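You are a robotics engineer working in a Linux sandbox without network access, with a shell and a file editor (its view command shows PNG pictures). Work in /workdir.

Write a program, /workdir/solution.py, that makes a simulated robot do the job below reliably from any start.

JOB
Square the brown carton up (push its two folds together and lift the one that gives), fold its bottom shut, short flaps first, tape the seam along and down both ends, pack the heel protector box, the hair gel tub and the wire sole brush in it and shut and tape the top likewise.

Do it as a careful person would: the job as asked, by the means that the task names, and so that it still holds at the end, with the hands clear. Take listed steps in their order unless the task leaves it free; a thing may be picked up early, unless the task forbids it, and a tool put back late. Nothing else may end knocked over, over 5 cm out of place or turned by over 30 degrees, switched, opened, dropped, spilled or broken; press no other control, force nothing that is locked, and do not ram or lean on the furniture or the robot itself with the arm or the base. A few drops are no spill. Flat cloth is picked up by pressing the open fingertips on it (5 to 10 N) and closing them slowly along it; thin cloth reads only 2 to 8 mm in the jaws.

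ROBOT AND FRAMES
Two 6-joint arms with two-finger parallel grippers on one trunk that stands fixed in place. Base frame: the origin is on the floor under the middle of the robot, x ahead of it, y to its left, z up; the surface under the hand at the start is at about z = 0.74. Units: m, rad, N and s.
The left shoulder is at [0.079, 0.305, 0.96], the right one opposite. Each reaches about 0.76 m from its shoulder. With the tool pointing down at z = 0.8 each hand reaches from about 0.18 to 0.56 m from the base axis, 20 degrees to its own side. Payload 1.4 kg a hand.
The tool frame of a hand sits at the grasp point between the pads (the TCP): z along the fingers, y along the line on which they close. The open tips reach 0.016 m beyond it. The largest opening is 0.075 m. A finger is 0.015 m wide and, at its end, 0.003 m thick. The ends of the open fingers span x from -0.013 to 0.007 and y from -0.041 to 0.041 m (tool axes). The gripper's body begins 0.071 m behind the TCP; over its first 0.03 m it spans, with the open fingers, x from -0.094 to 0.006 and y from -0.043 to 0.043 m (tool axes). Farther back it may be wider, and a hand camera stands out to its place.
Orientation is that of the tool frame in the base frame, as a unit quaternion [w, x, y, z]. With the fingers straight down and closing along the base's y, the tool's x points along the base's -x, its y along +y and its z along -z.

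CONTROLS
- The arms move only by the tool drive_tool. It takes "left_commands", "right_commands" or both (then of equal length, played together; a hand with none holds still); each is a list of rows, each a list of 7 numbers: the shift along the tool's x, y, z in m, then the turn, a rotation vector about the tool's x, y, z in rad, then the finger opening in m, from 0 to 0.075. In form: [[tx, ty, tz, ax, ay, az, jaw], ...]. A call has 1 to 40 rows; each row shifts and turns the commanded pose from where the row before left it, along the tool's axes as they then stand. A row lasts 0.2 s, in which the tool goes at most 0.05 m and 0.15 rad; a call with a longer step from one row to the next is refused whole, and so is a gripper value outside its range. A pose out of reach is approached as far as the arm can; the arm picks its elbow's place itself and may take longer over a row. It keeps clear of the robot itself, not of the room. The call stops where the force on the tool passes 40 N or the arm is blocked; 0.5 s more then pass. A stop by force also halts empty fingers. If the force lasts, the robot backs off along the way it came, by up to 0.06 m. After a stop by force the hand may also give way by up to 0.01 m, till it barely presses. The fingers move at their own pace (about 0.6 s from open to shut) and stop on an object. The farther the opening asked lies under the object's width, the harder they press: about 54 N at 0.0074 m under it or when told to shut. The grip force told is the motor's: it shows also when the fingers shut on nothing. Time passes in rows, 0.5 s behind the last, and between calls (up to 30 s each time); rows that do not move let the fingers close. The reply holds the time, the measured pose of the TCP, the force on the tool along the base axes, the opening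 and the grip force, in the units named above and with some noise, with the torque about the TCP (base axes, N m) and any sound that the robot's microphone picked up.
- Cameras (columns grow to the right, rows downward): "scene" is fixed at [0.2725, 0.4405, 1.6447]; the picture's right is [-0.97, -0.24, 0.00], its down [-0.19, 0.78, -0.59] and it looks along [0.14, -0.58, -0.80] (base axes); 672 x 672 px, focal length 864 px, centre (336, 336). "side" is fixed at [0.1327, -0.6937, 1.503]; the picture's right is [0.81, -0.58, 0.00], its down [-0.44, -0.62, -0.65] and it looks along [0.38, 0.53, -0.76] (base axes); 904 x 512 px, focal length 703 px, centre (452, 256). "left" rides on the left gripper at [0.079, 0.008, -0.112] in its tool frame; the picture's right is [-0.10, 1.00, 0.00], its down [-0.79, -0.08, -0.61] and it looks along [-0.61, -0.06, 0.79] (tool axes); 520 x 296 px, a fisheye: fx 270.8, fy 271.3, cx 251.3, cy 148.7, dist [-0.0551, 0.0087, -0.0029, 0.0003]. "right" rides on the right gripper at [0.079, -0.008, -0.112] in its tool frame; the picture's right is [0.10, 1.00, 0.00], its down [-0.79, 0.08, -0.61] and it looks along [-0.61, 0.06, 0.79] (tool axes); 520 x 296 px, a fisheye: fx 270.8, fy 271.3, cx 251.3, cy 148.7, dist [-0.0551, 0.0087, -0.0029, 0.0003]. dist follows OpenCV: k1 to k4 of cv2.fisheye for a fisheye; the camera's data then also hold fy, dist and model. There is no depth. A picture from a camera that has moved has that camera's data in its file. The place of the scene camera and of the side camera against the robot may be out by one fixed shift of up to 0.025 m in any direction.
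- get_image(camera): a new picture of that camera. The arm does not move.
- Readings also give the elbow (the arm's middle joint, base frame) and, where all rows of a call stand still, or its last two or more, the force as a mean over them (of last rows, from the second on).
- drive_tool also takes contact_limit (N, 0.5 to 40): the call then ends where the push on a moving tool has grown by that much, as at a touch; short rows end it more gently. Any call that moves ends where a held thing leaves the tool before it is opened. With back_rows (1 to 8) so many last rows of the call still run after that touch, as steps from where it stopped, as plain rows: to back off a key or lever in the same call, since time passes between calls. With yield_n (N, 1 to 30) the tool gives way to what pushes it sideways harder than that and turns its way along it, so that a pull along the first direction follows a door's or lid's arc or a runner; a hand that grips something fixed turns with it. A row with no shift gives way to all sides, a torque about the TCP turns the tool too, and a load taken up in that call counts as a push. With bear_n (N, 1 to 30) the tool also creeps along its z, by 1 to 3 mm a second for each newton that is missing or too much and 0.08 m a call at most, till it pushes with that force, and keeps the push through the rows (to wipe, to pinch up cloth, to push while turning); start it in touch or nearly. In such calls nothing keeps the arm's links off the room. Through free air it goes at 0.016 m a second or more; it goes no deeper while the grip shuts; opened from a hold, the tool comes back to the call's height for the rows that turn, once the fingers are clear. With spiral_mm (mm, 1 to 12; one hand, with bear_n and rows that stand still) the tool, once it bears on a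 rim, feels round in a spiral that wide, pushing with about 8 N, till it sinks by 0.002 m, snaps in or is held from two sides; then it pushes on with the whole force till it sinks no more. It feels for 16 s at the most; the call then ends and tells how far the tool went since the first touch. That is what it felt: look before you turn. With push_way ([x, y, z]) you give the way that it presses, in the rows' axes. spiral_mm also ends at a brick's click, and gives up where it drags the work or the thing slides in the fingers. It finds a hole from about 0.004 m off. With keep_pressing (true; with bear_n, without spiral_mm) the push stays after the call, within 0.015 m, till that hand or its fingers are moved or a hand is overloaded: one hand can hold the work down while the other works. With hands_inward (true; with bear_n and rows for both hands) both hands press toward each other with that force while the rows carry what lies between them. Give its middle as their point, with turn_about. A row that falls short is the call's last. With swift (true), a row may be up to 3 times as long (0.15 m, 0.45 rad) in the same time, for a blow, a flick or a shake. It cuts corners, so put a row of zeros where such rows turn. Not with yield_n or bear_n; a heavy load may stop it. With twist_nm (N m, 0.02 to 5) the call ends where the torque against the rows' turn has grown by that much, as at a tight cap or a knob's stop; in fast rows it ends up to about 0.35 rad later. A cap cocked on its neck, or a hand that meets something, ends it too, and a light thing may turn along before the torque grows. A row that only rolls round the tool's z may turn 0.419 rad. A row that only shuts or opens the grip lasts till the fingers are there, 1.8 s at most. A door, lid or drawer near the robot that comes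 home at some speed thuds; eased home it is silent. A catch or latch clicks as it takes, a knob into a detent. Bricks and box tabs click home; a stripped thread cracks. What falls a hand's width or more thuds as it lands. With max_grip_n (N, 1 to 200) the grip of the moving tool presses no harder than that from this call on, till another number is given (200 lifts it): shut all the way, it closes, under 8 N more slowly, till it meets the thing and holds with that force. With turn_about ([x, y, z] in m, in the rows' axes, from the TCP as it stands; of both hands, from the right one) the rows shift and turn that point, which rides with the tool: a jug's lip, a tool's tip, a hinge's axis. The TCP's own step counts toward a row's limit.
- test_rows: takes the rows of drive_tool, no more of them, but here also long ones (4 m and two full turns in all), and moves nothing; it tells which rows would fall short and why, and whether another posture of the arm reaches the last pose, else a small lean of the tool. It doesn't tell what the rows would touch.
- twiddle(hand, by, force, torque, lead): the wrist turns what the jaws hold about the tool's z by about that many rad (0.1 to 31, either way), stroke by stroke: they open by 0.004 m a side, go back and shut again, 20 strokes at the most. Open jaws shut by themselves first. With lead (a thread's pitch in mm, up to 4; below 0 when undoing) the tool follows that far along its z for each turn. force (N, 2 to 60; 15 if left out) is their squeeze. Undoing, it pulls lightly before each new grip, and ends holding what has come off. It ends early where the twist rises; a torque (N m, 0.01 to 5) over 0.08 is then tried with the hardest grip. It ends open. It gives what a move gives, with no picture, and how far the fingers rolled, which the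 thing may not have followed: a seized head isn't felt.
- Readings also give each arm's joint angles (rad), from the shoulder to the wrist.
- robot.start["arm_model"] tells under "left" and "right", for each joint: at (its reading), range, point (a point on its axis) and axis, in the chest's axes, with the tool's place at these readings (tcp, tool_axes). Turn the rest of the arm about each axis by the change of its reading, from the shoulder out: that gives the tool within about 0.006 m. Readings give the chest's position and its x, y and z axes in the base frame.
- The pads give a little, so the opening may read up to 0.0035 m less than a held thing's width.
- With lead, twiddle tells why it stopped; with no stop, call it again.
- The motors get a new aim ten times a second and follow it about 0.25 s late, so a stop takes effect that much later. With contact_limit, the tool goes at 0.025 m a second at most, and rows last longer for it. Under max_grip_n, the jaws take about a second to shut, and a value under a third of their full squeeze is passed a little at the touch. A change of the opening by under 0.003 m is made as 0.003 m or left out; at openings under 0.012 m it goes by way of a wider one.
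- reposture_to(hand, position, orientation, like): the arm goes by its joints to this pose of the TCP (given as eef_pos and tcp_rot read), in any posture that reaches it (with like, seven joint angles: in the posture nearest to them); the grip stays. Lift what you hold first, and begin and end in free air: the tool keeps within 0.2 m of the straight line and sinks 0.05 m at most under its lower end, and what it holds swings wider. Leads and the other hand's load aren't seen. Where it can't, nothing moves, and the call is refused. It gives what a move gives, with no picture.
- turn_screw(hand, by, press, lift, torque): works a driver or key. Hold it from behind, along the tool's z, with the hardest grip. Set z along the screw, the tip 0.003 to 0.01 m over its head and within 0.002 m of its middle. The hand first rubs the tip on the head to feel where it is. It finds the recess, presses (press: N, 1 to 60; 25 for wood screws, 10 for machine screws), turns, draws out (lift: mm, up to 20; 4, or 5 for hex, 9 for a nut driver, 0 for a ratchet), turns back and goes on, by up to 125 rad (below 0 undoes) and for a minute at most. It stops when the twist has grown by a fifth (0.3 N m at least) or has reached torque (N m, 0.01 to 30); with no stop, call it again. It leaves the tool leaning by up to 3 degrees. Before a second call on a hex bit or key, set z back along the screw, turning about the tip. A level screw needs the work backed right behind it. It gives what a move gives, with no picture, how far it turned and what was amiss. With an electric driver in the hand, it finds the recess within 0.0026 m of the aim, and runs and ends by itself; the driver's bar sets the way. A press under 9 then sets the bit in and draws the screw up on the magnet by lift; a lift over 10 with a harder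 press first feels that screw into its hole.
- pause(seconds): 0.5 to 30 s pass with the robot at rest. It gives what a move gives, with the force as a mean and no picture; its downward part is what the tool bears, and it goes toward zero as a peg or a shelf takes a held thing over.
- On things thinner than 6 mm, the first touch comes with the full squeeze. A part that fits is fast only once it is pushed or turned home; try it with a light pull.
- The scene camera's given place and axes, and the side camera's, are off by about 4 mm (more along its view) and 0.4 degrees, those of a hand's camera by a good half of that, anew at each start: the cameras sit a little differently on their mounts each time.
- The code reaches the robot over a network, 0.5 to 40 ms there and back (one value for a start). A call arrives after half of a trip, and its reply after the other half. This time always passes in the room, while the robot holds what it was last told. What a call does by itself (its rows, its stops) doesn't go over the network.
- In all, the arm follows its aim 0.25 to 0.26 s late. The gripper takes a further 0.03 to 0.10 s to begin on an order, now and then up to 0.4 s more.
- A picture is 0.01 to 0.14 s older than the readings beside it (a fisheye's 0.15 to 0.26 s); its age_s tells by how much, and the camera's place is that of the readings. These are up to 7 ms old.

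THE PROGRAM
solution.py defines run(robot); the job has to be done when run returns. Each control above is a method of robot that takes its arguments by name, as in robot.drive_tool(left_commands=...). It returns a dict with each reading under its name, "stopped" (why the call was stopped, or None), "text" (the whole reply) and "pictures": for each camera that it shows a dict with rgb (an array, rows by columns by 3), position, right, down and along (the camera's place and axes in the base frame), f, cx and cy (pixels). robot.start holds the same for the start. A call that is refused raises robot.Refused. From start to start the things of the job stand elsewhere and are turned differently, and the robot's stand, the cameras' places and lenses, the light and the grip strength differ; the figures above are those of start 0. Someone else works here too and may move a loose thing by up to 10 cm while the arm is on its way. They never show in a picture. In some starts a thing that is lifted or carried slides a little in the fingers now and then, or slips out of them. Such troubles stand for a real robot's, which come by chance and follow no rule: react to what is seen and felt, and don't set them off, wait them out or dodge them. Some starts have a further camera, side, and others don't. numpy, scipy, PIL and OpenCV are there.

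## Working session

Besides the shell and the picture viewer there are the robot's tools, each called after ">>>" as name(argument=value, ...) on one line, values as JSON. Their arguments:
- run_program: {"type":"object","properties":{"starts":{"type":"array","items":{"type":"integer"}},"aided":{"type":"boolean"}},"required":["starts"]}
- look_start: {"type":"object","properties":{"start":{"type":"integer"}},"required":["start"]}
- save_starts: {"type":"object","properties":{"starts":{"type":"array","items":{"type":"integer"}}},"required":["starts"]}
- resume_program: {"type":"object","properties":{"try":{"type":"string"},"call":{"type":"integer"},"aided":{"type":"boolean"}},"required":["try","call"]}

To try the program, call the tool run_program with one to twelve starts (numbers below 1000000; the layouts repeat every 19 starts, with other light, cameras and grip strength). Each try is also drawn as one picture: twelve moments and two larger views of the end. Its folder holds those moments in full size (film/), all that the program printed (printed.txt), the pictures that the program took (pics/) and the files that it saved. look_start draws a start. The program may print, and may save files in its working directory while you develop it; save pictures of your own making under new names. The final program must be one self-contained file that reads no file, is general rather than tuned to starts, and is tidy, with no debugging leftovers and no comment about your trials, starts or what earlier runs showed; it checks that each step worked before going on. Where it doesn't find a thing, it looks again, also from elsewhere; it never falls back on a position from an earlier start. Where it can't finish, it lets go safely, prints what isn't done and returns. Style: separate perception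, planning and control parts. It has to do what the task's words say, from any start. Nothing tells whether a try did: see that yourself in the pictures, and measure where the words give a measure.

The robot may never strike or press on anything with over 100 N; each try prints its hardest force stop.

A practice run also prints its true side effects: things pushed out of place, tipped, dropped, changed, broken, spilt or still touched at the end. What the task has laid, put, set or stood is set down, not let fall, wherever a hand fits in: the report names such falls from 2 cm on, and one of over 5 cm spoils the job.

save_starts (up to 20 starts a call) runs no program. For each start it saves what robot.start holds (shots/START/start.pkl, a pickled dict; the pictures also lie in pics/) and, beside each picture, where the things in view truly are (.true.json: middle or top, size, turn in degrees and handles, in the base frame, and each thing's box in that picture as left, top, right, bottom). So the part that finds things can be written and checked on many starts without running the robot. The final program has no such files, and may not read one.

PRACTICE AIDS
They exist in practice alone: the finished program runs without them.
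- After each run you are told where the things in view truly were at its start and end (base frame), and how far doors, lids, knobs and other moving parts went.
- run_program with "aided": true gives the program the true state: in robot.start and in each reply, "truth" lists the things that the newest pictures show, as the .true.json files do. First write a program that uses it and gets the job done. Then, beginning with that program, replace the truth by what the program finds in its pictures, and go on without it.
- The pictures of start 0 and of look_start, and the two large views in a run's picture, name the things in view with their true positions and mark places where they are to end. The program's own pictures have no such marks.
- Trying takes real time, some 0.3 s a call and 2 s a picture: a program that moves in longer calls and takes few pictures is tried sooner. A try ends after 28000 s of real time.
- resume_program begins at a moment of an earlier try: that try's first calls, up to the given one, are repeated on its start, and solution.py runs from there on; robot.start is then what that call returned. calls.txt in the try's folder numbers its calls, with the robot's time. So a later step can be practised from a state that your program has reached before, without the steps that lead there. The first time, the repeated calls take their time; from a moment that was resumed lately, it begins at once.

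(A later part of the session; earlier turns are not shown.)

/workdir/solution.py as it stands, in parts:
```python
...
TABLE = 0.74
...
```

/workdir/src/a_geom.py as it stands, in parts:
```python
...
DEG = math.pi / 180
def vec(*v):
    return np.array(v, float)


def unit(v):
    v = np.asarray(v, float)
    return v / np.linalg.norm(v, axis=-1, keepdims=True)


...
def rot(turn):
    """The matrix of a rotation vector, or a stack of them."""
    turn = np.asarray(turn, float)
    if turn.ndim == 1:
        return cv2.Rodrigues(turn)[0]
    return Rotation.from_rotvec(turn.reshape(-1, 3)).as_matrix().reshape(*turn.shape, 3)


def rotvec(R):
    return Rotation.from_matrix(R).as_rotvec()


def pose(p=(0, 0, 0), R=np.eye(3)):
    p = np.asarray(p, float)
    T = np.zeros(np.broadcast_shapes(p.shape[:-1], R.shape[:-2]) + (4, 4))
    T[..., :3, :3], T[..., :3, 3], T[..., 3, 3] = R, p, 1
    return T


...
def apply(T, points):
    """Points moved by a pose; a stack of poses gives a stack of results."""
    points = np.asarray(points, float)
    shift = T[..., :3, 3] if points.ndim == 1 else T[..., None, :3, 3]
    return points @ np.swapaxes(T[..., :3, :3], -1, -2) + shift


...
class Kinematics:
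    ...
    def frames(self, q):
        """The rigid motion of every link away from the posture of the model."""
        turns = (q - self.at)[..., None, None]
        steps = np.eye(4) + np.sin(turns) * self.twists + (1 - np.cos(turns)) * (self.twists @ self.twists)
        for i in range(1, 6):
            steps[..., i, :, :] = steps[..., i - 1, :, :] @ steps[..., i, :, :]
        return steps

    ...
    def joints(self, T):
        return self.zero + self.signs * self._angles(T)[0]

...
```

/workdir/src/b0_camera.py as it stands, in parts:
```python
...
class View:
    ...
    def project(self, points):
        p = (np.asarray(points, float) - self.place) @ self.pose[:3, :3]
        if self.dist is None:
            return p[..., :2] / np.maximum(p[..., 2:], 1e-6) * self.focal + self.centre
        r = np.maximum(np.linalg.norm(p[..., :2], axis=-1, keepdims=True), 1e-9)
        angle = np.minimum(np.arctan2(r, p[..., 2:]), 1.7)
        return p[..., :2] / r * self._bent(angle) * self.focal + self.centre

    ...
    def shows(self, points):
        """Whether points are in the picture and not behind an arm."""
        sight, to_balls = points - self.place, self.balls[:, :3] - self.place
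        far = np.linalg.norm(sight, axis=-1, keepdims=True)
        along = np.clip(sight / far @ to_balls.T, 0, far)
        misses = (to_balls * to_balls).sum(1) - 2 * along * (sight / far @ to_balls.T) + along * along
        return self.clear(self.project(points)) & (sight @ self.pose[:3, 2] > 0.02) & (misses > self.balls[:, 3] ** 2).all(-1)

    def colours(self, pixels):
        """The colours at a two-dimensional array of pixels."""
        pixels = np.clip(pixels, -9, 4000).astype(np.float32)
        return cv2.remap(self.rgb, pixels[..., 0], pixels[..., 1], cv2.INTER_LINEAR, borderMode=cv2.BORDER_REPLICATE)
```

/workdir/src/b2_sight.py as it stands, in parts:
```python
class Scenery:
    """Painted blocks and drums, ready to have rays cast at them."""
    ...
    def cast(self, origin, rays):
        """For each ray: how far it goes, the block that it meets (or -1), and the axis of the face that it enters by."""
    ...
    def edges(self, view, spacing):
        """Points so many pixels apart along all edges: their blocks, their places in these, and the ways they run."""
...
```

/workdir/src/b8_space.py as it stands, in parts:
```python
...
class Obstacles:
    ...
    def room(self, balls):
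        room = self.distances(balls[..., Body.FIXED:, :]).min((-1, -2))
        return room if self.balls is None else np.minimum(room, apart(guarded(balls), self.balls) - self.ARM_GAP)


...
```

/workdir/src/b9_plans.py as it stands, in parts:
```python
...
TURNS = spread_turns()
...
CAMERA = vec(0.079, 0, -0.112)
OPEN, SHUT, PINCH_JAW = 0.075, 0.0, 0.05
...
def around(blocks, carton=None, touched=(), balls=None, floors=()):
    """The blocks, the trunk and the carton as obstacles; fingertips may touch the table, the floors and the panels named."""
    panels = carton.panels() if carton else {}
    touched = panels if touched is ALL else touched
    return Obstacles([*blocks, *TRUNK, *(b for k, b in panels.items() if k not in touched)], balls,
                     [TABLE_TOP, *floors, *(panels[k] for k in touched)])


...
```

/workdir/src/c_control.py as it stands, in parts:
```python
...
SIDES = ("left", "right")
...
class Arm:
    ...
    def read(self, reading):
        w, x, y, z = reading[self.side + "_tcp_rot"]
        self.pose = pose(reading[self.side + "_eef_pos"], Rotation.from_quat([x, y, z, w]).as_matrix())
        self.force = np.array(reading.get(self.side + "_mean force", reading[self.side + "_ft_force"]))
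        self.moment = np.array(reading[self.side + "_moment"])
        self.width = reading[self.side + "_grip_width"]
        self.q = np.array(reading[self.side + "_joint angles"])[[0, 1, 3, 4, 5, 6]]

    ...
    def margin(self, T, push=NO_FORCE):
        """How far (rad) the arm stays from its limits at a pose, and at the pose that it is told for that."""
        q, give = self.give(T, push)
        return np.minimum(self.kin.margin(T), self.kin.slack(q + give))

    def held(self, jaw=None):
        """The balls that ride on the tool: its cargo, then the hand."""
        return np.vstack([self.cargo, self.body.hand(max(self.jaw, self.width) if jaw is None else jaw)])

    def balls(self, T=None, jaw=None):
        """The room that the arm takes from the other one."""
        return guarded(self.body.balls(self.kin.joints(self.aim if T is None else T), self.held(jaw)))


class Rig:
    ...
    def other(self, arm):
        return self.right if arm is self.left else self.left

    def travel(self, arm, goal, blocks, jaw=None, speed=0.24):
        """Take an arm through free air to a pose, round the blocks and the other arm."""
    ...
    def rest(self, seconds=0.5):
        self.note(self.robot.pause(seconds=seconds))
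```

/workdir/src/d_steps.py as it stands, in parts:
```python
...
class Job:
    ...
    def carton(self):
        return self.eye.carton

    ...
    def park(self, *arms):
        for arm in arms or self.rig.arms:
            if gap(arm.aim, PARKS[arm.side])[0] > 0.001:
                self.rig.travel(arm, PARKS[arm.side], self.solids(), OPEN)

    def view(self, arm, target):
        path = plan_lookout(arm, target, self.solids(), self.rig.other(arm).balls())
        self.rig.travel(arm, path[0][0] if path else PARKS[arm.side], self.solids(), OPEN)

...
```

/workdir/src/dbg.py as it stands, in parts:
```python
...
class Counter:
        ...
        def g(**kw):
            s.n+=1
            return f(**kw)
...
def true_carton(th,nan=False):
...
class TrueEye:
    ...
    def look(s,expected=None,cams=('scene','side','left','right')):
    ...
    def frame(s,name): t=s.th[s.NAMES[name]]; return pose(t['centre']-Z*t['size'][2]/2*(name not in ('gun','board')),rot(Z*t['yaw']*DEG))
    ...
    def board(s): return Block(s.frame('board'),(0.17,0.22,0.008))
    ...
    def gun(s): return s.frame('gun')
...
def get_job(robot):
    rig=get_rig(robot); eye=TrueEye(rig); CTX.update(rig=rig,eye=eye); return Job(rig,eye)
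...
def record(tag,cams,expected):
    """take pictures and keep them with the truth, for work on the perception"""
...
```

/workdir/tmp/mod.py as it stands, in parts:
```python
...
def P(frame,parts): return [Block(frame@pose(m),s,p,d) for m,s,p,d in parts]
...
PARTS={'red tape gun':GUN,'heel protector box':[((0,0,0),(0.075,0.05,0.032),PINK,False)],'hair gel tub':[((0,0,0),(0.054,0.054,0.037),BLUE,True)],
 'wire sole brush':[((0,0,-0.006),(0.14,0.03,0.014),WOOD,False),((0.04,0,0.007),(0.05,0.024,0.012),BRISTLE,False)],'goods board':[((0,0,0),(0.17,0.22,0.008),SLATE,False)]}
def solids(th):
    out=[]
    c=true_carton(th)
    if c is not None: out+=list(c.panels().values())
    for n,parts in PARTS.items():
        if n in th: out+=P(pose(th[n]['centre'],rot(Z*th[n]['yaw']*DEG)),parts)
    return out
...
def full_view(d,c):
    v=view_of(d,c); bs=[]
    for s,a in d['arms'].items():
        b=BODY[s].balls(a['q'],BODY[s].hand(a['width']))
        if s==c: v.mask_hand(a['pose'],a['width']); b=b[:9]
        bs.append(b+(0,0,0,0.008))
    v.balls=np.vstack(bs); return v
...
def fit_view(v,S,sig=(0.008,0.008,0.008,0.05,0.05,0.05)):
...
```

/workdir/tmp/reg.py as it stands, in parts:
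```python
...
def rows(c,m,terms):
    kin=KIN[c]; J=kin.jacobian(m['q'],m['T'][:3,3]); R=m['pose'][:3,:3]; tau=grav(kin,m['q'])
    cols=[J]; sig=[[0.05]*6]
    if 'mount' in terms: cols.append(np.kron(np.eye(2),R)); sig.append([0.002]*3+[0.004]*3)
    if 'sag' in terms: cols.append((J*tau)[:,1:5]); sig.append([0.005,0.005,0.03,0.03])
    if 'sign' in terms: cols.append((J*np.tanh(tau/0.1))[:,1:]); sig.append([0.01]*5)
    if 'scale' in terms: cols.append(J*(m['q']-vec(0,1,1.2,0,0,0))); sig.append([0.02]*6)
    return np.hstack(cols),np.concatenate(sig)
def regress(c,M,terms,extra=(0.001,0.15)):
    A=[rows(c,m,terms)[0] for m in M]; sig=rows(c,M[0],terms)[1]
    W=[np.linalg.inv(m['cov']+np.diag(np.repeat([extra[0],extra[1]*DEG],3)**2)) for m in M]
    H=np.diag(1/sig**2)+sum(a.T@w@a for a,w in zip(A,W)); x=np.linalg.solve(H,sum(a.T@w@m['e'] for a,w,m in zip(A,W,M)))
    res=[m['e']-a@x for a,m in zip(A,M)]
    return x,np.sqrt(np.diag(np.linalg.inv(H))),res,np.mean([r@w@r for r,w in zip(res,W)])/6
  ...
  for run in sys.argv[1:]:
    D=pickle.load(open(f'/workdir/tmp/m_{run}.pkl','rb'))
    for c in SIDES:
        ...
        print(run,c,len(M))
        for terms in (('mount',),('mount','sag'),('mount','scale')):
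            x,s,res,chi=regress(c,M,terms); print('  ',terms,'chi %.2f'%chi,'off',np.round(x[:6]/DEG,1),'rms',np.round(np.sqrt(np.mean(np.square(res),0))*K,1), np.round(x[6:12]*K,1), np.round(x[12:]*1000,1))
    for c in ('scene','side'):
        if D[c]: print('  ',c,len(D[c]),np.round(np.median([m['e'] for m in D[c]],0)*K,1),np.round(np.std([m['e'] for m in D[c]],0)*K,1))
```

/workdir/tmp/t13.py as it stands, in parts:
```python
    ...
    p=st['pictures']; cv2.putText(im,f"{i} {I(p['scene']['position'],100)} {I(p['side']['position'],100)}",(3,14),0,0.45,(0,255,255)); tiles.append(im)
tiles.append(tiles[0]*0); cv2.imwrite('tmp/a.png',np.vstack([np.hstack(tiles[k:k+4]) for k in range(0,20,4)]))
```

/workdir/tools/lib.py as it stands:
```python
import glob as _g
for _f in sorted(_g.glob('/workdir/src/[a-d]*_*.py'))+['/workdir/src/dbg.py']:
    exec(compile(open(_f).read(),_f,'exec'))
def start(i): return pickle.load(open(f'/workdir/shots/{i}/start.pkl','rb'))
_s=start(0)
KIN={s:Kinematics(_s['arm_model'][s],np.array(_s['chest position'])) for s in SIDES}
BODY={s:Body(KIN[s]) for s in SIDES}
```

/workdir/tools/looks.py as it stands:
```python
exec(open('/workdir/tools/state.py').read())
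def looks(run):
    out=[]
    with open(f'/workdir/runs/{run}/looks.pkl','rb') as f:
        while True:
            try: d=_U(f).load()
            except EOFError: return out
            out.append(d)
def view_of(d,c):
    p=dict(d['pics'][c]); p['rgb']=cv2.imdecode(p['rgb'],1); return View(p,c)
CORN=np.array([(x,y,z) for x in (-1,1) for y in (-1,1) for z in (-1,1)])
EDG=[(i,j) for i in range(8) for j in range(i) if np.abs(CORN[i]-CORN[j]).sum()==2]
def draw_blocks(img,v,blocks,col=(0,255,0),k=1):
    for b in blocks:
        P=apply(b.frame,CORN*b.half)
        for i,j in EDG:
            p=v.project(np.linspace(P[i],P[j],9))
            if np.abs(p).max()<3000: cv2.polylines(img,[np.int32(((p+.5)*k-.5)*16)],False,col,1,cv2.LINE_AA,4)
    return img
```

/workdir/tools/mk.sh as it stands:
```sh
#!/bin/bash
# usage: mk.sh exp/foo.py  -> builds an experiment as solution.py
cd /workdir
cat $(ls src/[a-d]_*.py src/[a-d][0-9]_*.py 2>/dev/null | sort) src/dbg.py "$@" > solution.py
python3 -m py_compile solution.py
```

```bash
cd /workdir; python3 - <<'EOF'
import re
s=open('/workdir/tmp/reg.py').read()
s=s.replace("    if 'sag' in terms","    if 'base' in terms: cols.append(np.eye(6)[:,:3]); sig.append([0.02]*3)\n    if 'tilt' in terms: cols.append(np.vstack([np.cross(np.eye(3),m['T'][:3,3]-kin.base).T,np.eye(3)])[:,:2]); sig.append([0.01]*2)\n    if 'sag' in terms")
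s=s.replace("(('mount',),('mount','sag'),('mount','scale'))","(('mount','base'),('mount','base','tilt'),('mount','base','sag'),('mount','base','scale'))")
s=s.replace("print('  ',terms,","print('  ',terms[-1],").replace("    for c in ('scene','side'):","    for c in ():")
open('/workdir/tmp/reg.py','w').write(s)
EOF
python3 tmp/reg.py 089_start2 089_start4 089_start12
```

```text
089_start2 left 7
   base chi 0.68 off [-0.8  0.6 -1.5 -1.7 -1.8 -2.2] rms [0.8 1.8 0.9 0.2 0.2 0.2] [ 1.4  2.4  1.5 -0.4 -0.1 -0.1] [-15.8   1.3   2.3]
   tilt chi 0.25 off [-0.5  0.2 -1.2 -1.6 -2.1 -1.7] rms [0.6 0.8 1.  0.1 0.1 0.1] [ 2.4  3.3  0.7 -0.2 -0.  -0.1] [-12.4   2.7   0.1  10.7  -6.3]
   sag chi 0.37 off [-0.4 -1.3 -0.2 -2.3 -1.6 -1.7] rms [1.2 1.1 1.1 0.1 0.2 0.2] [ 1.9  2.6  0.5 -0.2  0.  -0.1] [-10.8   2.    2.2   2.    0.5   2.9   8.3]
   scale chi 0.22 off [-0.4 -0.  -0.7 -2.  -1.3 -1.8] rms [0.9 0.7 0.7 0.1 0.1 0.2] [ 1.3  2.4  0.5 -0.2 -0.  -0.1] [-13.6   1.4   0.2  -6.5   1.9 -15.3   2.8  -3.1  -3.4]
089_start2 right 10
   base chi 2.45 off [-0.6 -0.1  0.8  6.5  0.3  0.3] rms [2.  1.8 3.9 0.4 0.5 0.3] [-1.8  1.5 -1.3  0.1 -0.2 -0. ] [27.8  2.1 -3.3]
   tilt chi 2.11 off [-0.5  0.6  1.   6.   0.3  0.5] rms [2.  1.7 3.7 0.4 0.4 0.3] [-1.7  0.5 -1.2 -0.2 -0.  -0. ] [ 27.    1.9  -2.5  -6.5 -11.9]
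   sag chi 1.83 off [-0.5  0.6  1.4  4.9  0.4  0.4] rms [1.7 1.7 3.5 0.4 0.4 0.3] [-0.3  0.7  0.2 -0.1 -0.2 -0. ] [ 27.7   2.6   5.1  -0.8   1.9  21.3 -35.8]
   scale chi 1.75 off [-0.4 -0.3  0.2  8.3 -1.1  0.4] rms [1.7 1.6 3.1 0.4 0.4 0.2] [-0.2  0.2 -0.5 -0.3  0.1 -0. ] [ 25.8   3.1  -3.8   0.6 -16.6  -9.4 -27.4  19.6  -7.1]
089_start4 left 9
   base chi 0.57 off [-0.8  1.3 -1.3  0.8  0.   3.3] rms [1.5 0.7 1.1 0.3 0.4 0.2] [ 1.6 -1.1 -2.2 -0.1 -0.3  0. ] [-2.   1.5  1.4]
   tilt chi 0.33 off [-0.4  0.8 -1.3  1.2 -0.1  3.9] rms [0.8 0.8 1.2 0.2 0.2 0.2] [ 1.2  0.5 -2.5  0.  -0.1 -0. ] [-0.3  2.8 -3.   5.1 -9.4]
   sag chi 0.34 off [-0.6 -0.1 -0.8  0.8  0.2  3.5] rms [1.1 0.8 1.4 0.3 0.2 0.1] [ 1.4 -0.5 -2.1 -0.  -0.2 -0. ] [-0.3  1.5 -0.6  1.5 -0.8 11.   4.1]
   scale chi 0.30 off [-0.7  0.8 -1.3  1.9 -0.2  3.5] rms [1.  0.7 1.  0.2 0.2 0.1] [ 1.2 -0.6 -2.7  0.1 -0.2 -0. ] [-1.1  0.8 -2.8  0.8  5.3 -4.  -9.9  6.7  0.9]
089_start4 right 16
   base chi 1.91 off [-0.3 -0.   0.5  0.8 -0.8  0.5] rms [2.1 1.  2.2 0.4 0.5 0.3] [ 0.1 -0.8  2.1  0.1 -0.6  0. ] [ 4.7 -0.1 -0.5]
   tilt chi 1.48 off [-0.3  0.5  0.5  0.7 -0.8  0.5] rms [1.8 1.4 1.7 0.4 0.3 0.3] [-0.7 -1.1  1.7  0.  -0.3  0. ] [  4.2   0.3  -1.6   0.4 -13.7]
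   sag chi 1.73 off [-0.4 -0.3  0.4  0.7 -0.9  0.4] rms [2.1 1.1 2.1 0.4 0.4 0.3] [-0.1 -0.2  2.1  0.1 -0.6  0. ] [  5.   -0.3  -0.3   0.5   0.9   5.1 -17.6]
   scale chi 1.58 off [-0.3 -0.3  1.2  0.  -1.6  0.4] rms [1.8 1.1 2.1 0.4 0.4 0.2] [-0.1 -1.   0.6 -0.  -0.4  0. ] [ 6.2  0.3 -1.   4.7  2.  -0.9  4.8  9.5 -3.4]
089_start12 left 10
   base chi 1.38 off [-0.7  0.7  0.3  1.7 -1.1 -1.6] rms [1.9 1.2 1.7 0.4 0.4 0.4] [ 1.8  0.9 -3.1 -0.2 -0.4 -0. ] [ 6.7 -1.   3.3]
   tilt chi 0.84 off [-0.5  0.6  0.5  1.6 -1.3 -1.1] rms [1.6 1.4 1.7 0.2 0.3 0.4] [ 1.9  1.9 -2.3 -0.1 -0.2 -0. ] [  7.8   0.1   2.2   3.5 -12.8]
   sag chi 1.10 off [-0.8 -0.2 -1.   1.6 -1.1 -1.6] rms [1.3 1.3 1.7 0.4 0.3 0.4] [ 2.3  1.3 -2.4 -0.2 -0.3 -0. ] [ 6.7 -1.9  2.6  0.9  5.1  7.6 12.4]
   scale chi 1.20 off [-0.7  0.4  0.3  2.2 -0.7 -1.6] rms [1.3 1.2 1.7 0.4 0.3 0.4] [ 2.1  0.9 -2.3 -0.1 -0.4 -0. ] [ 7.3 -1.6  1.8  1.   6.2  0.9 -4.5 -4.3 -2.6]
089_start12 right 15
   base chi 2.43 off [-0.3  0.  -0.3  1.8 -1.1  2.5] rms [2.2 1.6 3.3 0.3 0.7 0.5] [ 2.1  2.4 -0.4  0.   0.  -0.1] [ 7.3 -2.4 -2.5]
   tilt chi 2.35 off [-0.2  0.2 -0.3  1.7 -1.1  2.6] rms [2.2 1.6 3.2 0.3 0.7 0.5] [ 2.5  1.9 -0.3 -0.1 -0.  -0. ] [ 7.1 -2.3 -2.  -4.  -0.9]
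   sag chi 2.02 off [-0.4  0.1  0.4  2.  -1.1  2.3] rms [2.3 1.4 3.2 0.2 0.6 0.5] [ 3.3  2.3  1.9  0.  -0.  -0.1] [ 7.4 -1.4 -0.9 -0.1 -3.9 18.4  7.7]
   scale chi 2.33 off [-0.3 -0.  -0.5  2.6 -1.   2.5] rms [2.2 1.6 3.4 0.2 0.7 0.5] [ 2.2  2.5  0.8  0.  -0.  -0.1] [ 7.1 -2.4 -2.2  1.4 -0.2  0.7 -9.1 -0.9  0.6]
```

```bash
cd /workdir
cat > exp/cal.py <<'EOF'
def run(robot):
    j=get_job(robot); rig=j.rig; eye=j.eye
    for arm, places in ((j.left, (0.14, -0.2)), (j.right, (-0.2, -0.55))):
        j.park(rig.other(arm))
        for y in places:
            j.view(arm, vec(0.44, y, TABLE)); eye.look()
    rng=np.random.default_rng(1); sight=vec(-math.sin(21*DEG),0,math.cos(21*DEG))
    for arm in (j.right,j.left):
        j.park(rig.other(arm))
        aims=[apply(eye.carton.frame,(0,0,0)),eye.board.frame[:3,3],eye.gun[:3,3]]
        aims=np.array([aims[0],(aims[0]+aims[1])/2,(aims[0]+aims[2])/2 if arm is j.right else aims[1]])
        R=TURNS[rng.integers(0,len(TURNS),20000)]; s=R@sight
        T=pose(aims[rng.integers(0,3,len(R))]+rng.normal(0,0.02,(len(R),3))*(1,1,0)-s*rng.uniform(0.26,0.42,(len(R),1))-R@CAMERA,R)
        T=T[(s[:,2]<-0.45)&(arm.kin.margin(T)>0.15)]
        q=arm.kin.joints(T); ok=around(j.solids(),balls=rig.other(arm).balls()).room(arm.body.balls(q,arm.held(OPEN)))>0.055
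        T,q=T[ok],q[ok]; pick=[0]
        for _ in range(17): pick.append(int(np.min([np.linalg.norm((q-q[i])*(1.3,1.3,1,1,1,0.6),axis=1) for i in pick],0).argmax()))
        while pick:
            i=min(pick,key=lambda i:np.linalg.norm(q[i]-arm.q)); pick.remove(i)
            try: rig.travel(arm,T[i],j.solids(),OPEN)
            except Trouble as e: print(e); continue
            record('cal',(arm.side,),None)
            if len(pick)%4==0: rig.rest(1.0); record('again',(arm.side,),None)
EOF
tools/mk.sh exp/cal.py
```

```text
(no output)
```

>>> run_program(starts=[2,26,31], aided=true)

```text
start 2: the program ran to its end; ended at 125 s after 115 calls; force stops 0; side effects: none; picture: runs/090_start2/film.png
truly, at the start (base frame, m): brown carton middle [0.501, -0.06, 0.742], turned -72.0 degrees; heel protector box middle [0.501, 0.189, 0.764], turned -93.0 degrees; brown carton inside top [0.461, -0.073, 0.808], turned -72.0 degrees; hair gel tub middle [0.582, 0.246, 0.766], turned -96.0 degrees; wire sole brush middle [0.656, 0.198, 0.761], turned -99.0 degrees; brown carton left bottom flap middle [0.417, -0.051, 0.748], turned to 0.0 degrees (shut 90.0, open 0.0); brown carton front bottom flap middle [0.424, -0.086, 0.742], turned to 0.0 degrees (shut 90.0, open 0.0); brown carton back bottom flap middle [0.464, -0.209, 0.75], turned to 0.0 degrees (shut 90.0, open 0.0); brown carton left wall middle [0.491, -0.027, 0.748], turned to 2.0 degrees (shut 90.0, open 0.0); brown carton right bottom flap middle [0.479, -0.241, 0.744], turned to -0.0 degrees (shut 90.0, open 0.0); brown carton back wall middle [0.542, -0.184, 0.75], turned to 178.0 degrees (shut 90.0, open 0.0); goods board middle [0.575, 0.207, 0.744], turned -96.0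 degrees; brown carton left top flap middle [0.564, -0.003, 0.748], turned to 0.0 degrees (shut 90.0, open 0.0); brown carton right wall middle [0.553, -0.217, 0.744], turned to 2.0 degrees (shut 90.0, open 0.0); brown carton front top flap middle [0.579, -0.035, 0.742], turned to 0.0 degrees (shut 90.0, open 0.0); brown carton back top flap middle [0.619, -0.159, 0.75], turned to 0.0 degrees (shut 90.0, open 0.0)
truly, at the end (base frame, m): brown carton middle [0.501, -0.06, 0.742], turned -72.0 degrees; heel protector box middle [0.501, 0.189, 0.764], turned -93.0 degrees; brown carton inside top [0.461, -0.073, 0.808], turned -72.0 degrees; hair gel tub middle [0.594, 0.177, 0.766], turned -97.0 degrees; wire sole brush middle [0.656, 0.198, 0.761], turned -99.0 degrees; brown carton left bottom flap middle [0.417, -0.051, 0.748], turned to 0.0 degrees (shut 90.0, open 0.0); brown carton left wall middle [0.491, -0.027, 0.748], turned to 2.0 degrees (shut 90.0, open 0.0); brown carton front bottom flap middle [0.424, -0.086, 0.742], turned to 0.0 degrees (shut 90.0, open 0.0); brown carton left top flap middle [0.564, -0.003, 0.748], turned to 0.0 degrees (shut 90.0, open 0.0); brown carton front top flap middle [0.579, -0.035, 0.742], turned to 0.0 degrees (shut 90.0, open 0.0); goods board middle [0.575, 0.207, 0.744], turned -96.0 degrees; brown carton back bottom flap middle [0.464, -0.209, 0.75], turned to 0.0 degrees (shut 90.0, open 0.0); brown carton back wall middle [0.542, -0.184, 0.75], turned to 178.0 degrees (shut 90.0, open 0.0); brown carton right bottom flap middle [0.479, -0.241, 0.744], turned to -0.0 degrees (shut 90.0, open 0.0); brown carton back top flap middle [0.619, -0.159, 0.75], turned to 0.0 degrees (shut 90.0, open 0.0); brown carton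 right wall middle [0.553, -0.217, 0.744], turned to 2.0 degrees (shut 90.0, open 0.0)
truly, parts that move: brown carton left bottom flap turns from 90 (shut) to 0 (open) degrees: 0 at the start, 0 to 0 on the way, 0 at the end; brown carton front bottom flap turns from 90 (shut) to 0 (open) degrees: 0 at the start, 0 to 0 on the way, 0 at the end; brown carton back bottom flap turns from 90 (shut) to 0 (open) degrees: 0 at the start, 0 to 0 on the way, 0 at the end; brown carton left wall turns from 90 (shut) to 0 (open) degrees: 2 at the start, 2 to 2 on the way, 2 at the end; brown carton right bottom flap turns from 90 (shut) to 0 (open) degrees: -0 at the start, -0 to -0 on the way, -0 at the end; brown carton back wall turns from 90 (shut) to 0 (open) degrees: 178 at the start, 178 to 178 on the way, 178 at the end; brown carton left top flap turns from 90 (shut) to 0 (open) degrees: 0 at the start, 0 to 0 on the way, 0 at the end; brown carton right wall turns from 90 (shut) to 0 (open) degrees: 2 at the start, 2 to 2 on the way, 2 at the end

start 26: the program ran to its end; ended at 135 s after 115 calls; force stops 0; side effects: none; picture: runs/090_start26/film.png
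truly, at the start (base frame, m): brown carton middle [0.346, -0.212, 0.742], turned -65.0 degrees; heel protector box middle [0.439, 0.009, 0.764], turned 12.0 degrees; brown carton inside top [0.307, -0.23, 0.808], turned -65.0 degrees; hair gel tub middle [0.363, 0.072, 0.766], turned 9.0 degrees; wire sole brush middle [0.389, 0.157, 0.761], turned 6.0 degrees; brown carton back wall middle [0.401, -0.33, 0.75], turned to 178.0 degrees (shut 90.0, open 0.0); brown carton back bottom flap middle [0.327, -0.365, 0.75], turned to 0.0 degrees (shut 90.0, open 0.0); brown carton front bottom flap middle [0.272, -0.247, 0.742], turned to 0.0 degrees (shut 90.0, open 0.0); brown carton left wall middle [0.331, -0.181, 0.748], turned to 2.0 degrees (shut 90.0, open 0.0); brown carton left bottom flap middle [0.261, -0.213, 0.748], turned to 0.0 degrees (shut 90.0, open 0.0); brown carton right wall middle [0.416, -0.362, 0.744], turned to 2.0 degrees (shut 90.0, open 0.0); brown carton right bottom flap middle [0.346, -0.395, 0.744], turned to -0.0 degrees (shut 90.0, open 0.0); brown carton back top flap middle [0.474, -0.296, 0.75], turned to 0.0 degrees (shut 90.0, open 0.0); brown carton front top flap middle [0.419, -0.178, 0.742], turned to 0.0 degrees (shut 90.0, open 0.0); brown carton left top flap middle [0.401, -0.148, 0.748], turned to 0.0 degrees (shut 90.0, open 0.0); brown carton right top flap middle [0.486, -0.329, 0.744], turned to -0.0 degrees (shut 90.0, open 0.0)
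truly, at the end (base frame, m): brown carton middle [0.346, -0.212, 0.742], turned -65.0 degrees; heel protector box middle [0.439, 0.009, 0.764], turned 12.0 degrees; brown carton inside top [0.307, -0.23, 0.808], turned -65.0 degrees; hair gel tub middle [0.363, 0.072, 0.766], turned 9.0 degrees; wire sole brush middle [0.389, 0.157, 0.761], turned 6.0 degrees; red tape gun middle [0.379, -0.569, 0.769], turned -11.0 degrees; goods board middle [0.403, 0.076, 0.744], turned 9.0 degrees; brown carton right bottom flap middle [0.346, -0.395, 0.744], turned to -0.0 degrees (shut 90.0, open 0.0); brown carton back bottom flap middle [0.327, -0.365, 0.75], turned to 0.0 degrees (shut 90.0, open 0.0); brown carton back wall middle [0.401, -0.33, 0.75], turned to 178.0 degrees (shut 90.0, open 0.0); brown carton right top flap middle [0.486, -0.329, 0.744], turned to -0.0 degrees (shut 90.0, open 0.0); brown carton front bottom flap middle [0.272, -0.247, 0.742], turned to 0.0 degrees (shut 90.0, open 0.0); brown carton back top flap middle [0.474, -0.296, 0.75], turned to 0.0 degrees (shut 90.0, open 0.0); brown carton left bottom flap middle [0.261, -0.213, 0.748], turned to 0.0 degrees (shut 90.0, open 0.0); brown carton left wall middle [0.331, -0.181, 0.748], turned to 2.0 degrees (shut 90.0, open 0.0); brown carton left top flap middle [0.401, -0.148, 0.748], turned to 0.0 degrees (shut 90.0, open 0.0)
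truly, parts that move: brown carton back wall turns from 90 (shut) to 0 (open) degrees: 178 at the start, 178 to 178 on the way, 178 at the end; brown carton back bottom flap turns from 90 (shut) to 0 (open) degrees: 0 at the start, 0 to 0 on the way, 0 at the end; brown carton front bottom flap turns from 90 (shut) to 0 (open) degrees: 0 at the start, 0 to 0 on the way, 0 at the end; brown carton left wall turns from 90 (shut) to 0 (open) degrees: 2 at the start, 2 to 2 on the way, 2 at the end; brown carton left bottom flap turns from 90 (shut) to 0 (open) degrees: 0 at the start, 0 to 0 on the way, 0 at the end; brown carton right wall turns from 90 (shut) to 0 (open) degrees: 2 at the start, 2 to 2 on the way, 2 at the end; brown carton right bottom flap turns from 90 (shut) to 0 (open) degrees: -0 at the start, -0 to -0 on the way, -0 at the end; brown carton back top flap turns from 90 (shut) to 0 (open) degrees: 0 at the start, 0 to 0 on the way, 0 at the end

start 31: the program ran to its end; ended at 123 s after 115 calls; force stops 0; side effects: none; picture: runs/090_start31/film.png
truly, at the start (base frame, m): brown carton middle [0.475, -0.248, 0.742], turned -103.0 degrees; heel protector box middle [0.478, 0.128, 0.764], turned 171.0 degrees; brown carton inside top [0.434, -0.239, 0.808], turned -103.0 degrees; hair gel tub middle [0.526, 0.041, 0.766], turned 168.0 degrees; wire sole brush middle [0.47, -0.028, 0.761], turned 165.0 degrees; brown carton front bottom flap middle [0.396, -0.23, 0.742], turned to 0.0 degrees (shut 90.0, open 0.0); brown carton left bottom flap middle [0.408, -0.196, 0.748], turned to 0.0 degrees (shut 90.0, open 0.0); brown carton back bottom flap middle [0.366, -0.356, 0.75], turned to 0.0 degrees (shut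 90.0, open 0.0); brown carton left wall middle [0.483, -0.214, 0.748], turned to 2.0 degrees (shut 90.0, open 0.0); brown carton right bottom flap middle [0.361, -0.391, 0.744], turned to -0.0 degrees (shut 90.0, open 0.0); brown carton back wall middle [0.445, -0.375, 0.75], turned to 178.0 degrees (shut 90.0, open 0.0); brown carton left top flap middle [0.558, -0.232, 0.748], turned to 0.0 degrees (shut 90.0, open 0.0); brown carton front top flap middle [0.554, -0.267, 0.742], turned to 0.0 degrees (shut 90.0, open 0.0); brown carton back top flap middle [0.524, -0.394, 0.75], turned to 0.0 degrees (shut 90.0, open 0.0); goods board middle [0.487, 0.052, 0.744], turned 168.0 degrees
truly, at the end (base frame, m): brown carton middle [0.475, -0.248, 0.742], turned -103.0 degrees; heel protector box middle [0.478, 0.128, 0.764], turned 171.0 degrees; brown carton inside top [0.434, -0.239, 0.808], turned -103.0 degrees; hair gel tub middle [0.526, 0.041, 0.766], turned 168.0 degrees; wire sole brush middle [0.47, -0.028, 0.761], turned 165.0 degrees; goods board middle [0.487, 0.052, 0.744], turned 168.0 degrees; brown carton right bottom flap middle [0.361, -0.391, 0.744], turned to -0.0 degrees (shut 90.0, open 0.0); brown carton back bottom flap middle [0.366, -0.356, 0.75], turned to 0.0 degrees (shut 90.0, open 0.0); brown carton right wall middle [0.437, -0.409, 0.744], turned to 2.0 degrees (shut 90.0, open 0.0); brown carton back wall middle [0.445, -0.375, 0.75], turned to 178.0 degrees (shut 90.0, open 0.0); brown carton back top flap middle [0.524, -0.394, 0.75], turned to 0.0 degrees (shut 90.0, open 0.0); red tape gun middle [0.57, -0.595, 0.769], turned 7.0 degrees; brown carton front bottom flap middle [0.396, -0.23, 0.742], turned to 0.0 degrees (shut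 90.0, open 0.0); brown carton left bottom flap middle [0.408, -0.196, 0.748], turned to 0.0 degrees (shut 90.0, open 0.0)
truly, parts that move: brown carton front bottom flap turns from 90 (shut) to 0 (open) degrees: 0 at the start, 0 to 0 on the way, 0 at the end; brown carton left bottom flap turns from 90 (shut) to 0 (open) degrees: 0 at the start, 0 to 0 on the way, 0 at the end; brown carton back bottom flap turns from 90 (shut) to 0 (open) degrees: 0 at the start, 0 to 0 on the way, 0 at the end; brown carton left wall turns from 90 (shut) to 0 (open) degrees: 2 at the start, 2 to 2 on the way, 2 at the end; brown carton right bottom flap turns from 90 (shut) to 0 (open) degrees: -0 at the start, -0 to -0 on the way, -0 at the end; brown carton back wall turns from 90 (shut) to 0 (open) degrees: 178 at the start, 178 to 178 on the way, 178 at the end; brown carton left top flap turns from 90 (shut) to 0 (open) degrees: 0 at the start, 0 to 0 on the way, 0 at the end; brown carton front top flap turns from 90 (shut) to 0 (open) degrees: 0 at the start, 0 to 0 on the way, 0 at the end
```

```bash
cd /workdir; cat > tmp/cal2.py <<'EOF'
exec(open('/workdir/tmp/cal.py').read().split("if __name__")[0])
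exec(open('/workdir/tmp/reg.py').read().split("if __name__")[0].split("\n",1)[1])
def measure2(run,terms=('mount','base')):
    L=looks(run); TH=truths(L); D={}
    for c in SIDES:
        x=None
        for it in range(3):
            M=[]
            for i,d in enumerate(L):
                if c not in d['pics']: continue
                th={k:v for k,v in TH[i].items() if k.startswith('brown') and true_carton(d['truth']) is not None or k in d['truth']}
                if true_carton(th) is None or len(TH[i])>0 and d['tag'] in('cal','again'): th={**{k:v for k,v in th.items() if not k.startswith('brown')},**{k:v for k,v in TH[3].items() if k.startswith('brown')}}
                if d['held']: th.pop('red tape gun',None)
                v=full_view(d,c); T=v.pose.copy(); m=dict(i=i,T=T,tag=d['tag'],**d['arms'][c])
                if x is not None:
                    e=rows(c,m,terms)[0]@x; v.pose=pose(v.place+e[:3],rot(e[3:])@T[:3,:3])
                r=fit_view(v,Scenery(solids(th)),(0.012,)*3+(0.05,)*3 if x is None else (0.006,)*3+(0.015,)*3)
                if r is None or len(r[1])<80 or r[1].mean()<0.42: continue
                m.update(e=np.concatenate([v.place-T[:3,3],rotvec(v.pose[:3,:3]@T[:3,:3].T)]),cov=r[0],fit=v.pose,th=th,found=r[1].mean()); M.append(m)
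            x,s,res,chi=regress(c,M,terms)
        D[c]=M
    return D
if __name__=='__main__':
    for run in sys.argv[1:]: pickle.dump(measure2(run),open(f'/workdir/tmp/m_{run}.pkl','wb'))
EOF
python3 tmp/cal2.py 090_start2 090_start26 090_start31; python3 tmp/reg.py 090_start2 090_start26 090_start31
python3 - <<'EOF'
exec(open('/workdir/tmp/mod.py').read())
tiles=[]
for name,size in (('wire sole brush',0.085),('hair gel tub',0.05),('red tape gun',0.17)):
  cand=[]
  for run in ('090_start2','090_start26','090_start31'):
    D=pickle.load(open(f'tmp/m_{run}.pkl','rb')); L=looks(run)
    for c in SIDES:
        for m in D[c]:
            if name in m['th'] and m['tag']!='again':
                v=full_view(L[m['i']],c); v.pose=m['fit']; t=m['th'][name]; F=pose(t['centre'],rot(Z*t['yaw']*DEG))
                if v.shows(apply(F,CORN*np.array(t['size'])*0.4)).mean()>0.85: cand.append((np.linalg.norm(v.place-F[:3,3]),run,c,m,v,F))
  cand.sort(key=lambda x:x[0])
  for far,run,c,m,v,F in cand[:8 if 'tub' not in name else 4]:
    z=unit(F[:3,3]-v.place); x=unit(np.cross(z,Z)); y=np.cross(z,x); g=np.linspace(-size,size,380)
    im=v.colours(v.project(F[:3,3]+g[None,:,None]*x+g[:,None,None]*y))[:,:,::-1].astype(np.uint8).copy()
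    S=Scenery(P(F,PARTS[name])); o,p,w=S.edges(v,1.5); W=apply(S.frames[o],p[:,None])[:,0]; r=W-v.place; dist=np.linalg.norm(r,axis=1)
    r=r[S.cast(v.place,r/dist[:,None])[0]>dist-0.002]; r=r/(r@z)[:,None]*far
    for a,b in zip(r@x,r@y): cv2.circle(im,(int((a/size+1)*190),int((b/size+1)*190)),0,(0,255,0),-1)
    tiles.append(im)
while len(tiles)%4: tiles.append(tiles[0]*0)
cv2.imwrite('tmp/a.png',np.vstack([np.hstack(tiles[k:k+4]) for k in range(0,len(tiles),4)]))
EOF
```

```text
090_start2 left 21
   base chi 7.22 off [-0.3  0.2  0.1 -2.6 -1.8 -1.8] rms [4.4 4.8 2.6 0.8 0.7 0.6] [ 1.8  3.  -3.7 -0.1 -0.2 -0.1] [-7.1  0.9  2.9]
   tilt chi 7.01 off [-0.3  0.   0.2 -2.6 -1.9 -1.5] rms [4.1 4.7 2.6 0.7 0.6 0.7] [ 2.   3.4 -3.5 -0.1 -0.2 -0.1] [-6.9  1.5  2.5  7.  -1.1]
   sag chi 5.96 off [-0.4 -2.6  0.8 -2.2 -1.8 -1.7] rms [4.5 4.7 2.7 0.6 0.8 0.6] [ 2.4  2.9 -4.9 -0.1  0.2 -0.1] [-3.3 -0.9 -2.1  3.  -0.1 10.  27.5]
   scale chi 5.13 off [-0.2 -1.1  1.4 -1.4 -0.7 -1.8] rms [3.9 4.1 2.3 0.6 0.8 0.5] [ 2.   2.6 -6.8 -0.1 -0.1 -0.1] [ -4.1  -0.8  -3.  -10.4  -4.5 -22.8 -20.  -13.4  -0.7]
090_start2 right 21
   base chi 9.94 off [-0.1  0.8 -0.5  7.2  0.2  0.6] rms [4.4 3.6 3.1 0.8 0.7 0.5] [-1.   0.2  1.4  0.  -0.4  0. ] [26.5 -0.5 -2.8]
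   tilt chi 9.91 off [-0.1  0.9 -0.5  7.3  0.2  0.7] rms [4.4 3.6 3.1 0.8 0.7 0.5] [-1.   0.2  1.4  0.  -0.4  0. ] [26.4 -0.6 -3.6 -1.  -3.1]
   sag chi 8.98 off [-0.  -1.5 -0.9  8.1  0.3  0.8] rms [4.7 3.5 3.2 0.8 0.7 0.5] [-0.9 -0.   0.4  0.  -0.4  0. ] [28.3 -0.7 -9.9  3.1  0.1 16.2 -8.8]
   scale chi 9.11 off [-0.   0.1 -0.2  8.7  0.2  0.7] rms [4.6 3.6 3.1 0.8 0.7 0.5] [-1.1 -0.1 -0.7 -0.  -0.3  0. ] [ 29.2  -0.4 -10.3  -0.7  13.3  -7.  -11.6   1.3  -0.6]
090_start26 left 21
   base chi 3.74 off [-1.4  1.7 -0.1  0.5 -3.  -0.3] rms [4.4 2.4 3.5 0.4 0.9 0.3] [-1.6  0.8 -0.2 -0.1  0.1 -0. ] [2.5 4.5 5.9]
   tilt chi 1.13 off [-0.9  1.4  0.1  0.8 -3.4  0.6] rms [1.8 1.6 1.8 0.3 0.3 0.3] [-0.5  1.8 -1.4 -0.   0.  -0.1] [  5.1   6.   -0.7  11.2 -26.3]
   sag chi 2.53 off [-1.5 -0.1 -0.2  0.7 -2.9 -0.3] rms [3.5 2.1 3.5 0.3 0.7 0.3] [-1.4  1.5 -0.9 -0.1  0.1 -0. ] [ 3.   2.2  1.5  2.1  1.3 11.9 -7. ]
   scale chi 2.64 off [-1.6  0.6  0.6  2.1 -3.3 -0.5] rms [3.3 2.1 3.7 0.3 0.7 0.3] [-1.4  1.3 -1.7 -0.   0.1 -0. ] [  2.7   1.   -0.5   1.2   0.1 -13.9 -20.5   4.8  -1.2]
090_start26 right 21
   base chi 2.22 off [ 0.  -0.   0.9 -0.1  0.1  0.8] rms [3.3 1.5 2.2 0.5 0.7 0.3] [-0.7  0.  -5.9 -0.  -0.5  0. ] [ 5.5  1.6 -0.4]
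   tilt chi 1.47 off [ 0.   0.5  0.8 -0.1  0.2  0.8] rms [2.7 1.4 1.8 0.4 0.4 0.3] [-1.6  0.1 -6.1 -0.  -0.4 -0. ] [  4.1   1.6  -3.5   0.8 -16.8]
   sag chi 2.10 off [ 0.  -0.4  0.4 -0.2  0.1  0.7] rms [3.3 1.8 2.2 0.5 0.6 0.3] [-0.9 -0.  -6.3 -0.  -0.5  0. ] [ 5.9  1.6 -0.3  1.   2.5  1.5 -1.6]
   scale chi 1.97 off [ 0.  -0.4  1.6  0.1 -0.3  0.8] rms [3.1 1.5 2.1 0.5 0.6 0.3] [-1.   0.1 -7.8 -0.  -0.5  0. ] [ 6.2  1.5 -2.2 -0.1 -3.9 -9.8 -5.4  4.6  1.7]
090_start31 left 21
   base chi 2.90 off [-0.6  0.4 -0.1  2.  -1.2 -1.7] rms [1.8 2.8 2.3 0.4 0.4 0.4] [ 2.2  0.2 -3.1  0.1  0.   0. ] [ 7.1 -0.6  0.2]
   tilt chi 2.62 off [-0.5  0.3  0.   2.1 -1.3 -1.4] rms [1.7 2.8 2.1 0.4 0.4 0.4] [ 2.   0.7 -3.2  0.2  0.  -0. ] [ 7.8  0.1 -1.4  5.9 -7.5]
   sag chi 2.55 off [-0.7 -0.8  0.1  1.9 -1.2 -1.7] rms [1.7 2.6 2.2 0.4 0.4 0.4] [ 2.3  0.2 -2.9  0.1  0.2  0. ] [ 7.5 -1.8 -1.2  1.3  0.5  9.1  9.4]
   scale chi 2.24 off [-0.4  0.1  0.1  2.6 -1.1 -1.8] rms [1.9 2.5 2.2 0.4 0.3 0.4] [ 2.1  0.3 -4.7  0.1  0.   0. ] [  6.6  -1.5  -2.4  -8.3  -3.8  -9.9 -10.8  -2.1  -0.9]
090_start31 right 21
   base chi 3.41 off [-0.1 -0.9 -0.1  2.4 -1.   2.3] rms [3.4 3.4 3.7 0.7 0.7 0.4] [ 0.4 -0.1 -0.   0.3 -0.3  0. ] [ 7.8 -4.6 -8.3]
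   tilt chi 3.27 off [-0.1 -1.1 -0.   2.4 -1.   2.3] rms [3.2 3.3 3.4 0.7 0.7 0.4] [ 0.7 -0.2  0.   0.3 -0.3  0. ] [ 8.4 -4.8 -6.8 -1.3  7.2]
   sag chi 2.66 off [-0.2 -1.3  0.1  2.2 -1.   2.3] rms [3.4 3.  3.3 0.6 0.7 0.4] [ 1.5 -0.2  1.9  0.3  0.1  0. ] [ 8.3 -4.6 -5.   0.9 -0.9 16.  31.9]
   scale chi 2.68 off [-0.2 -0.7 -0.1  3.  -0.1  2.3] rms [3.6 2.9 3.2 0.6 0.7 0.4] [ 0.8 -0.2  1.2  0.3 -0.3  0. ] [  6.7  -4.4  -4.9  -5.5  -6.5  -7.1 -12.  -11.1   0.2]
```

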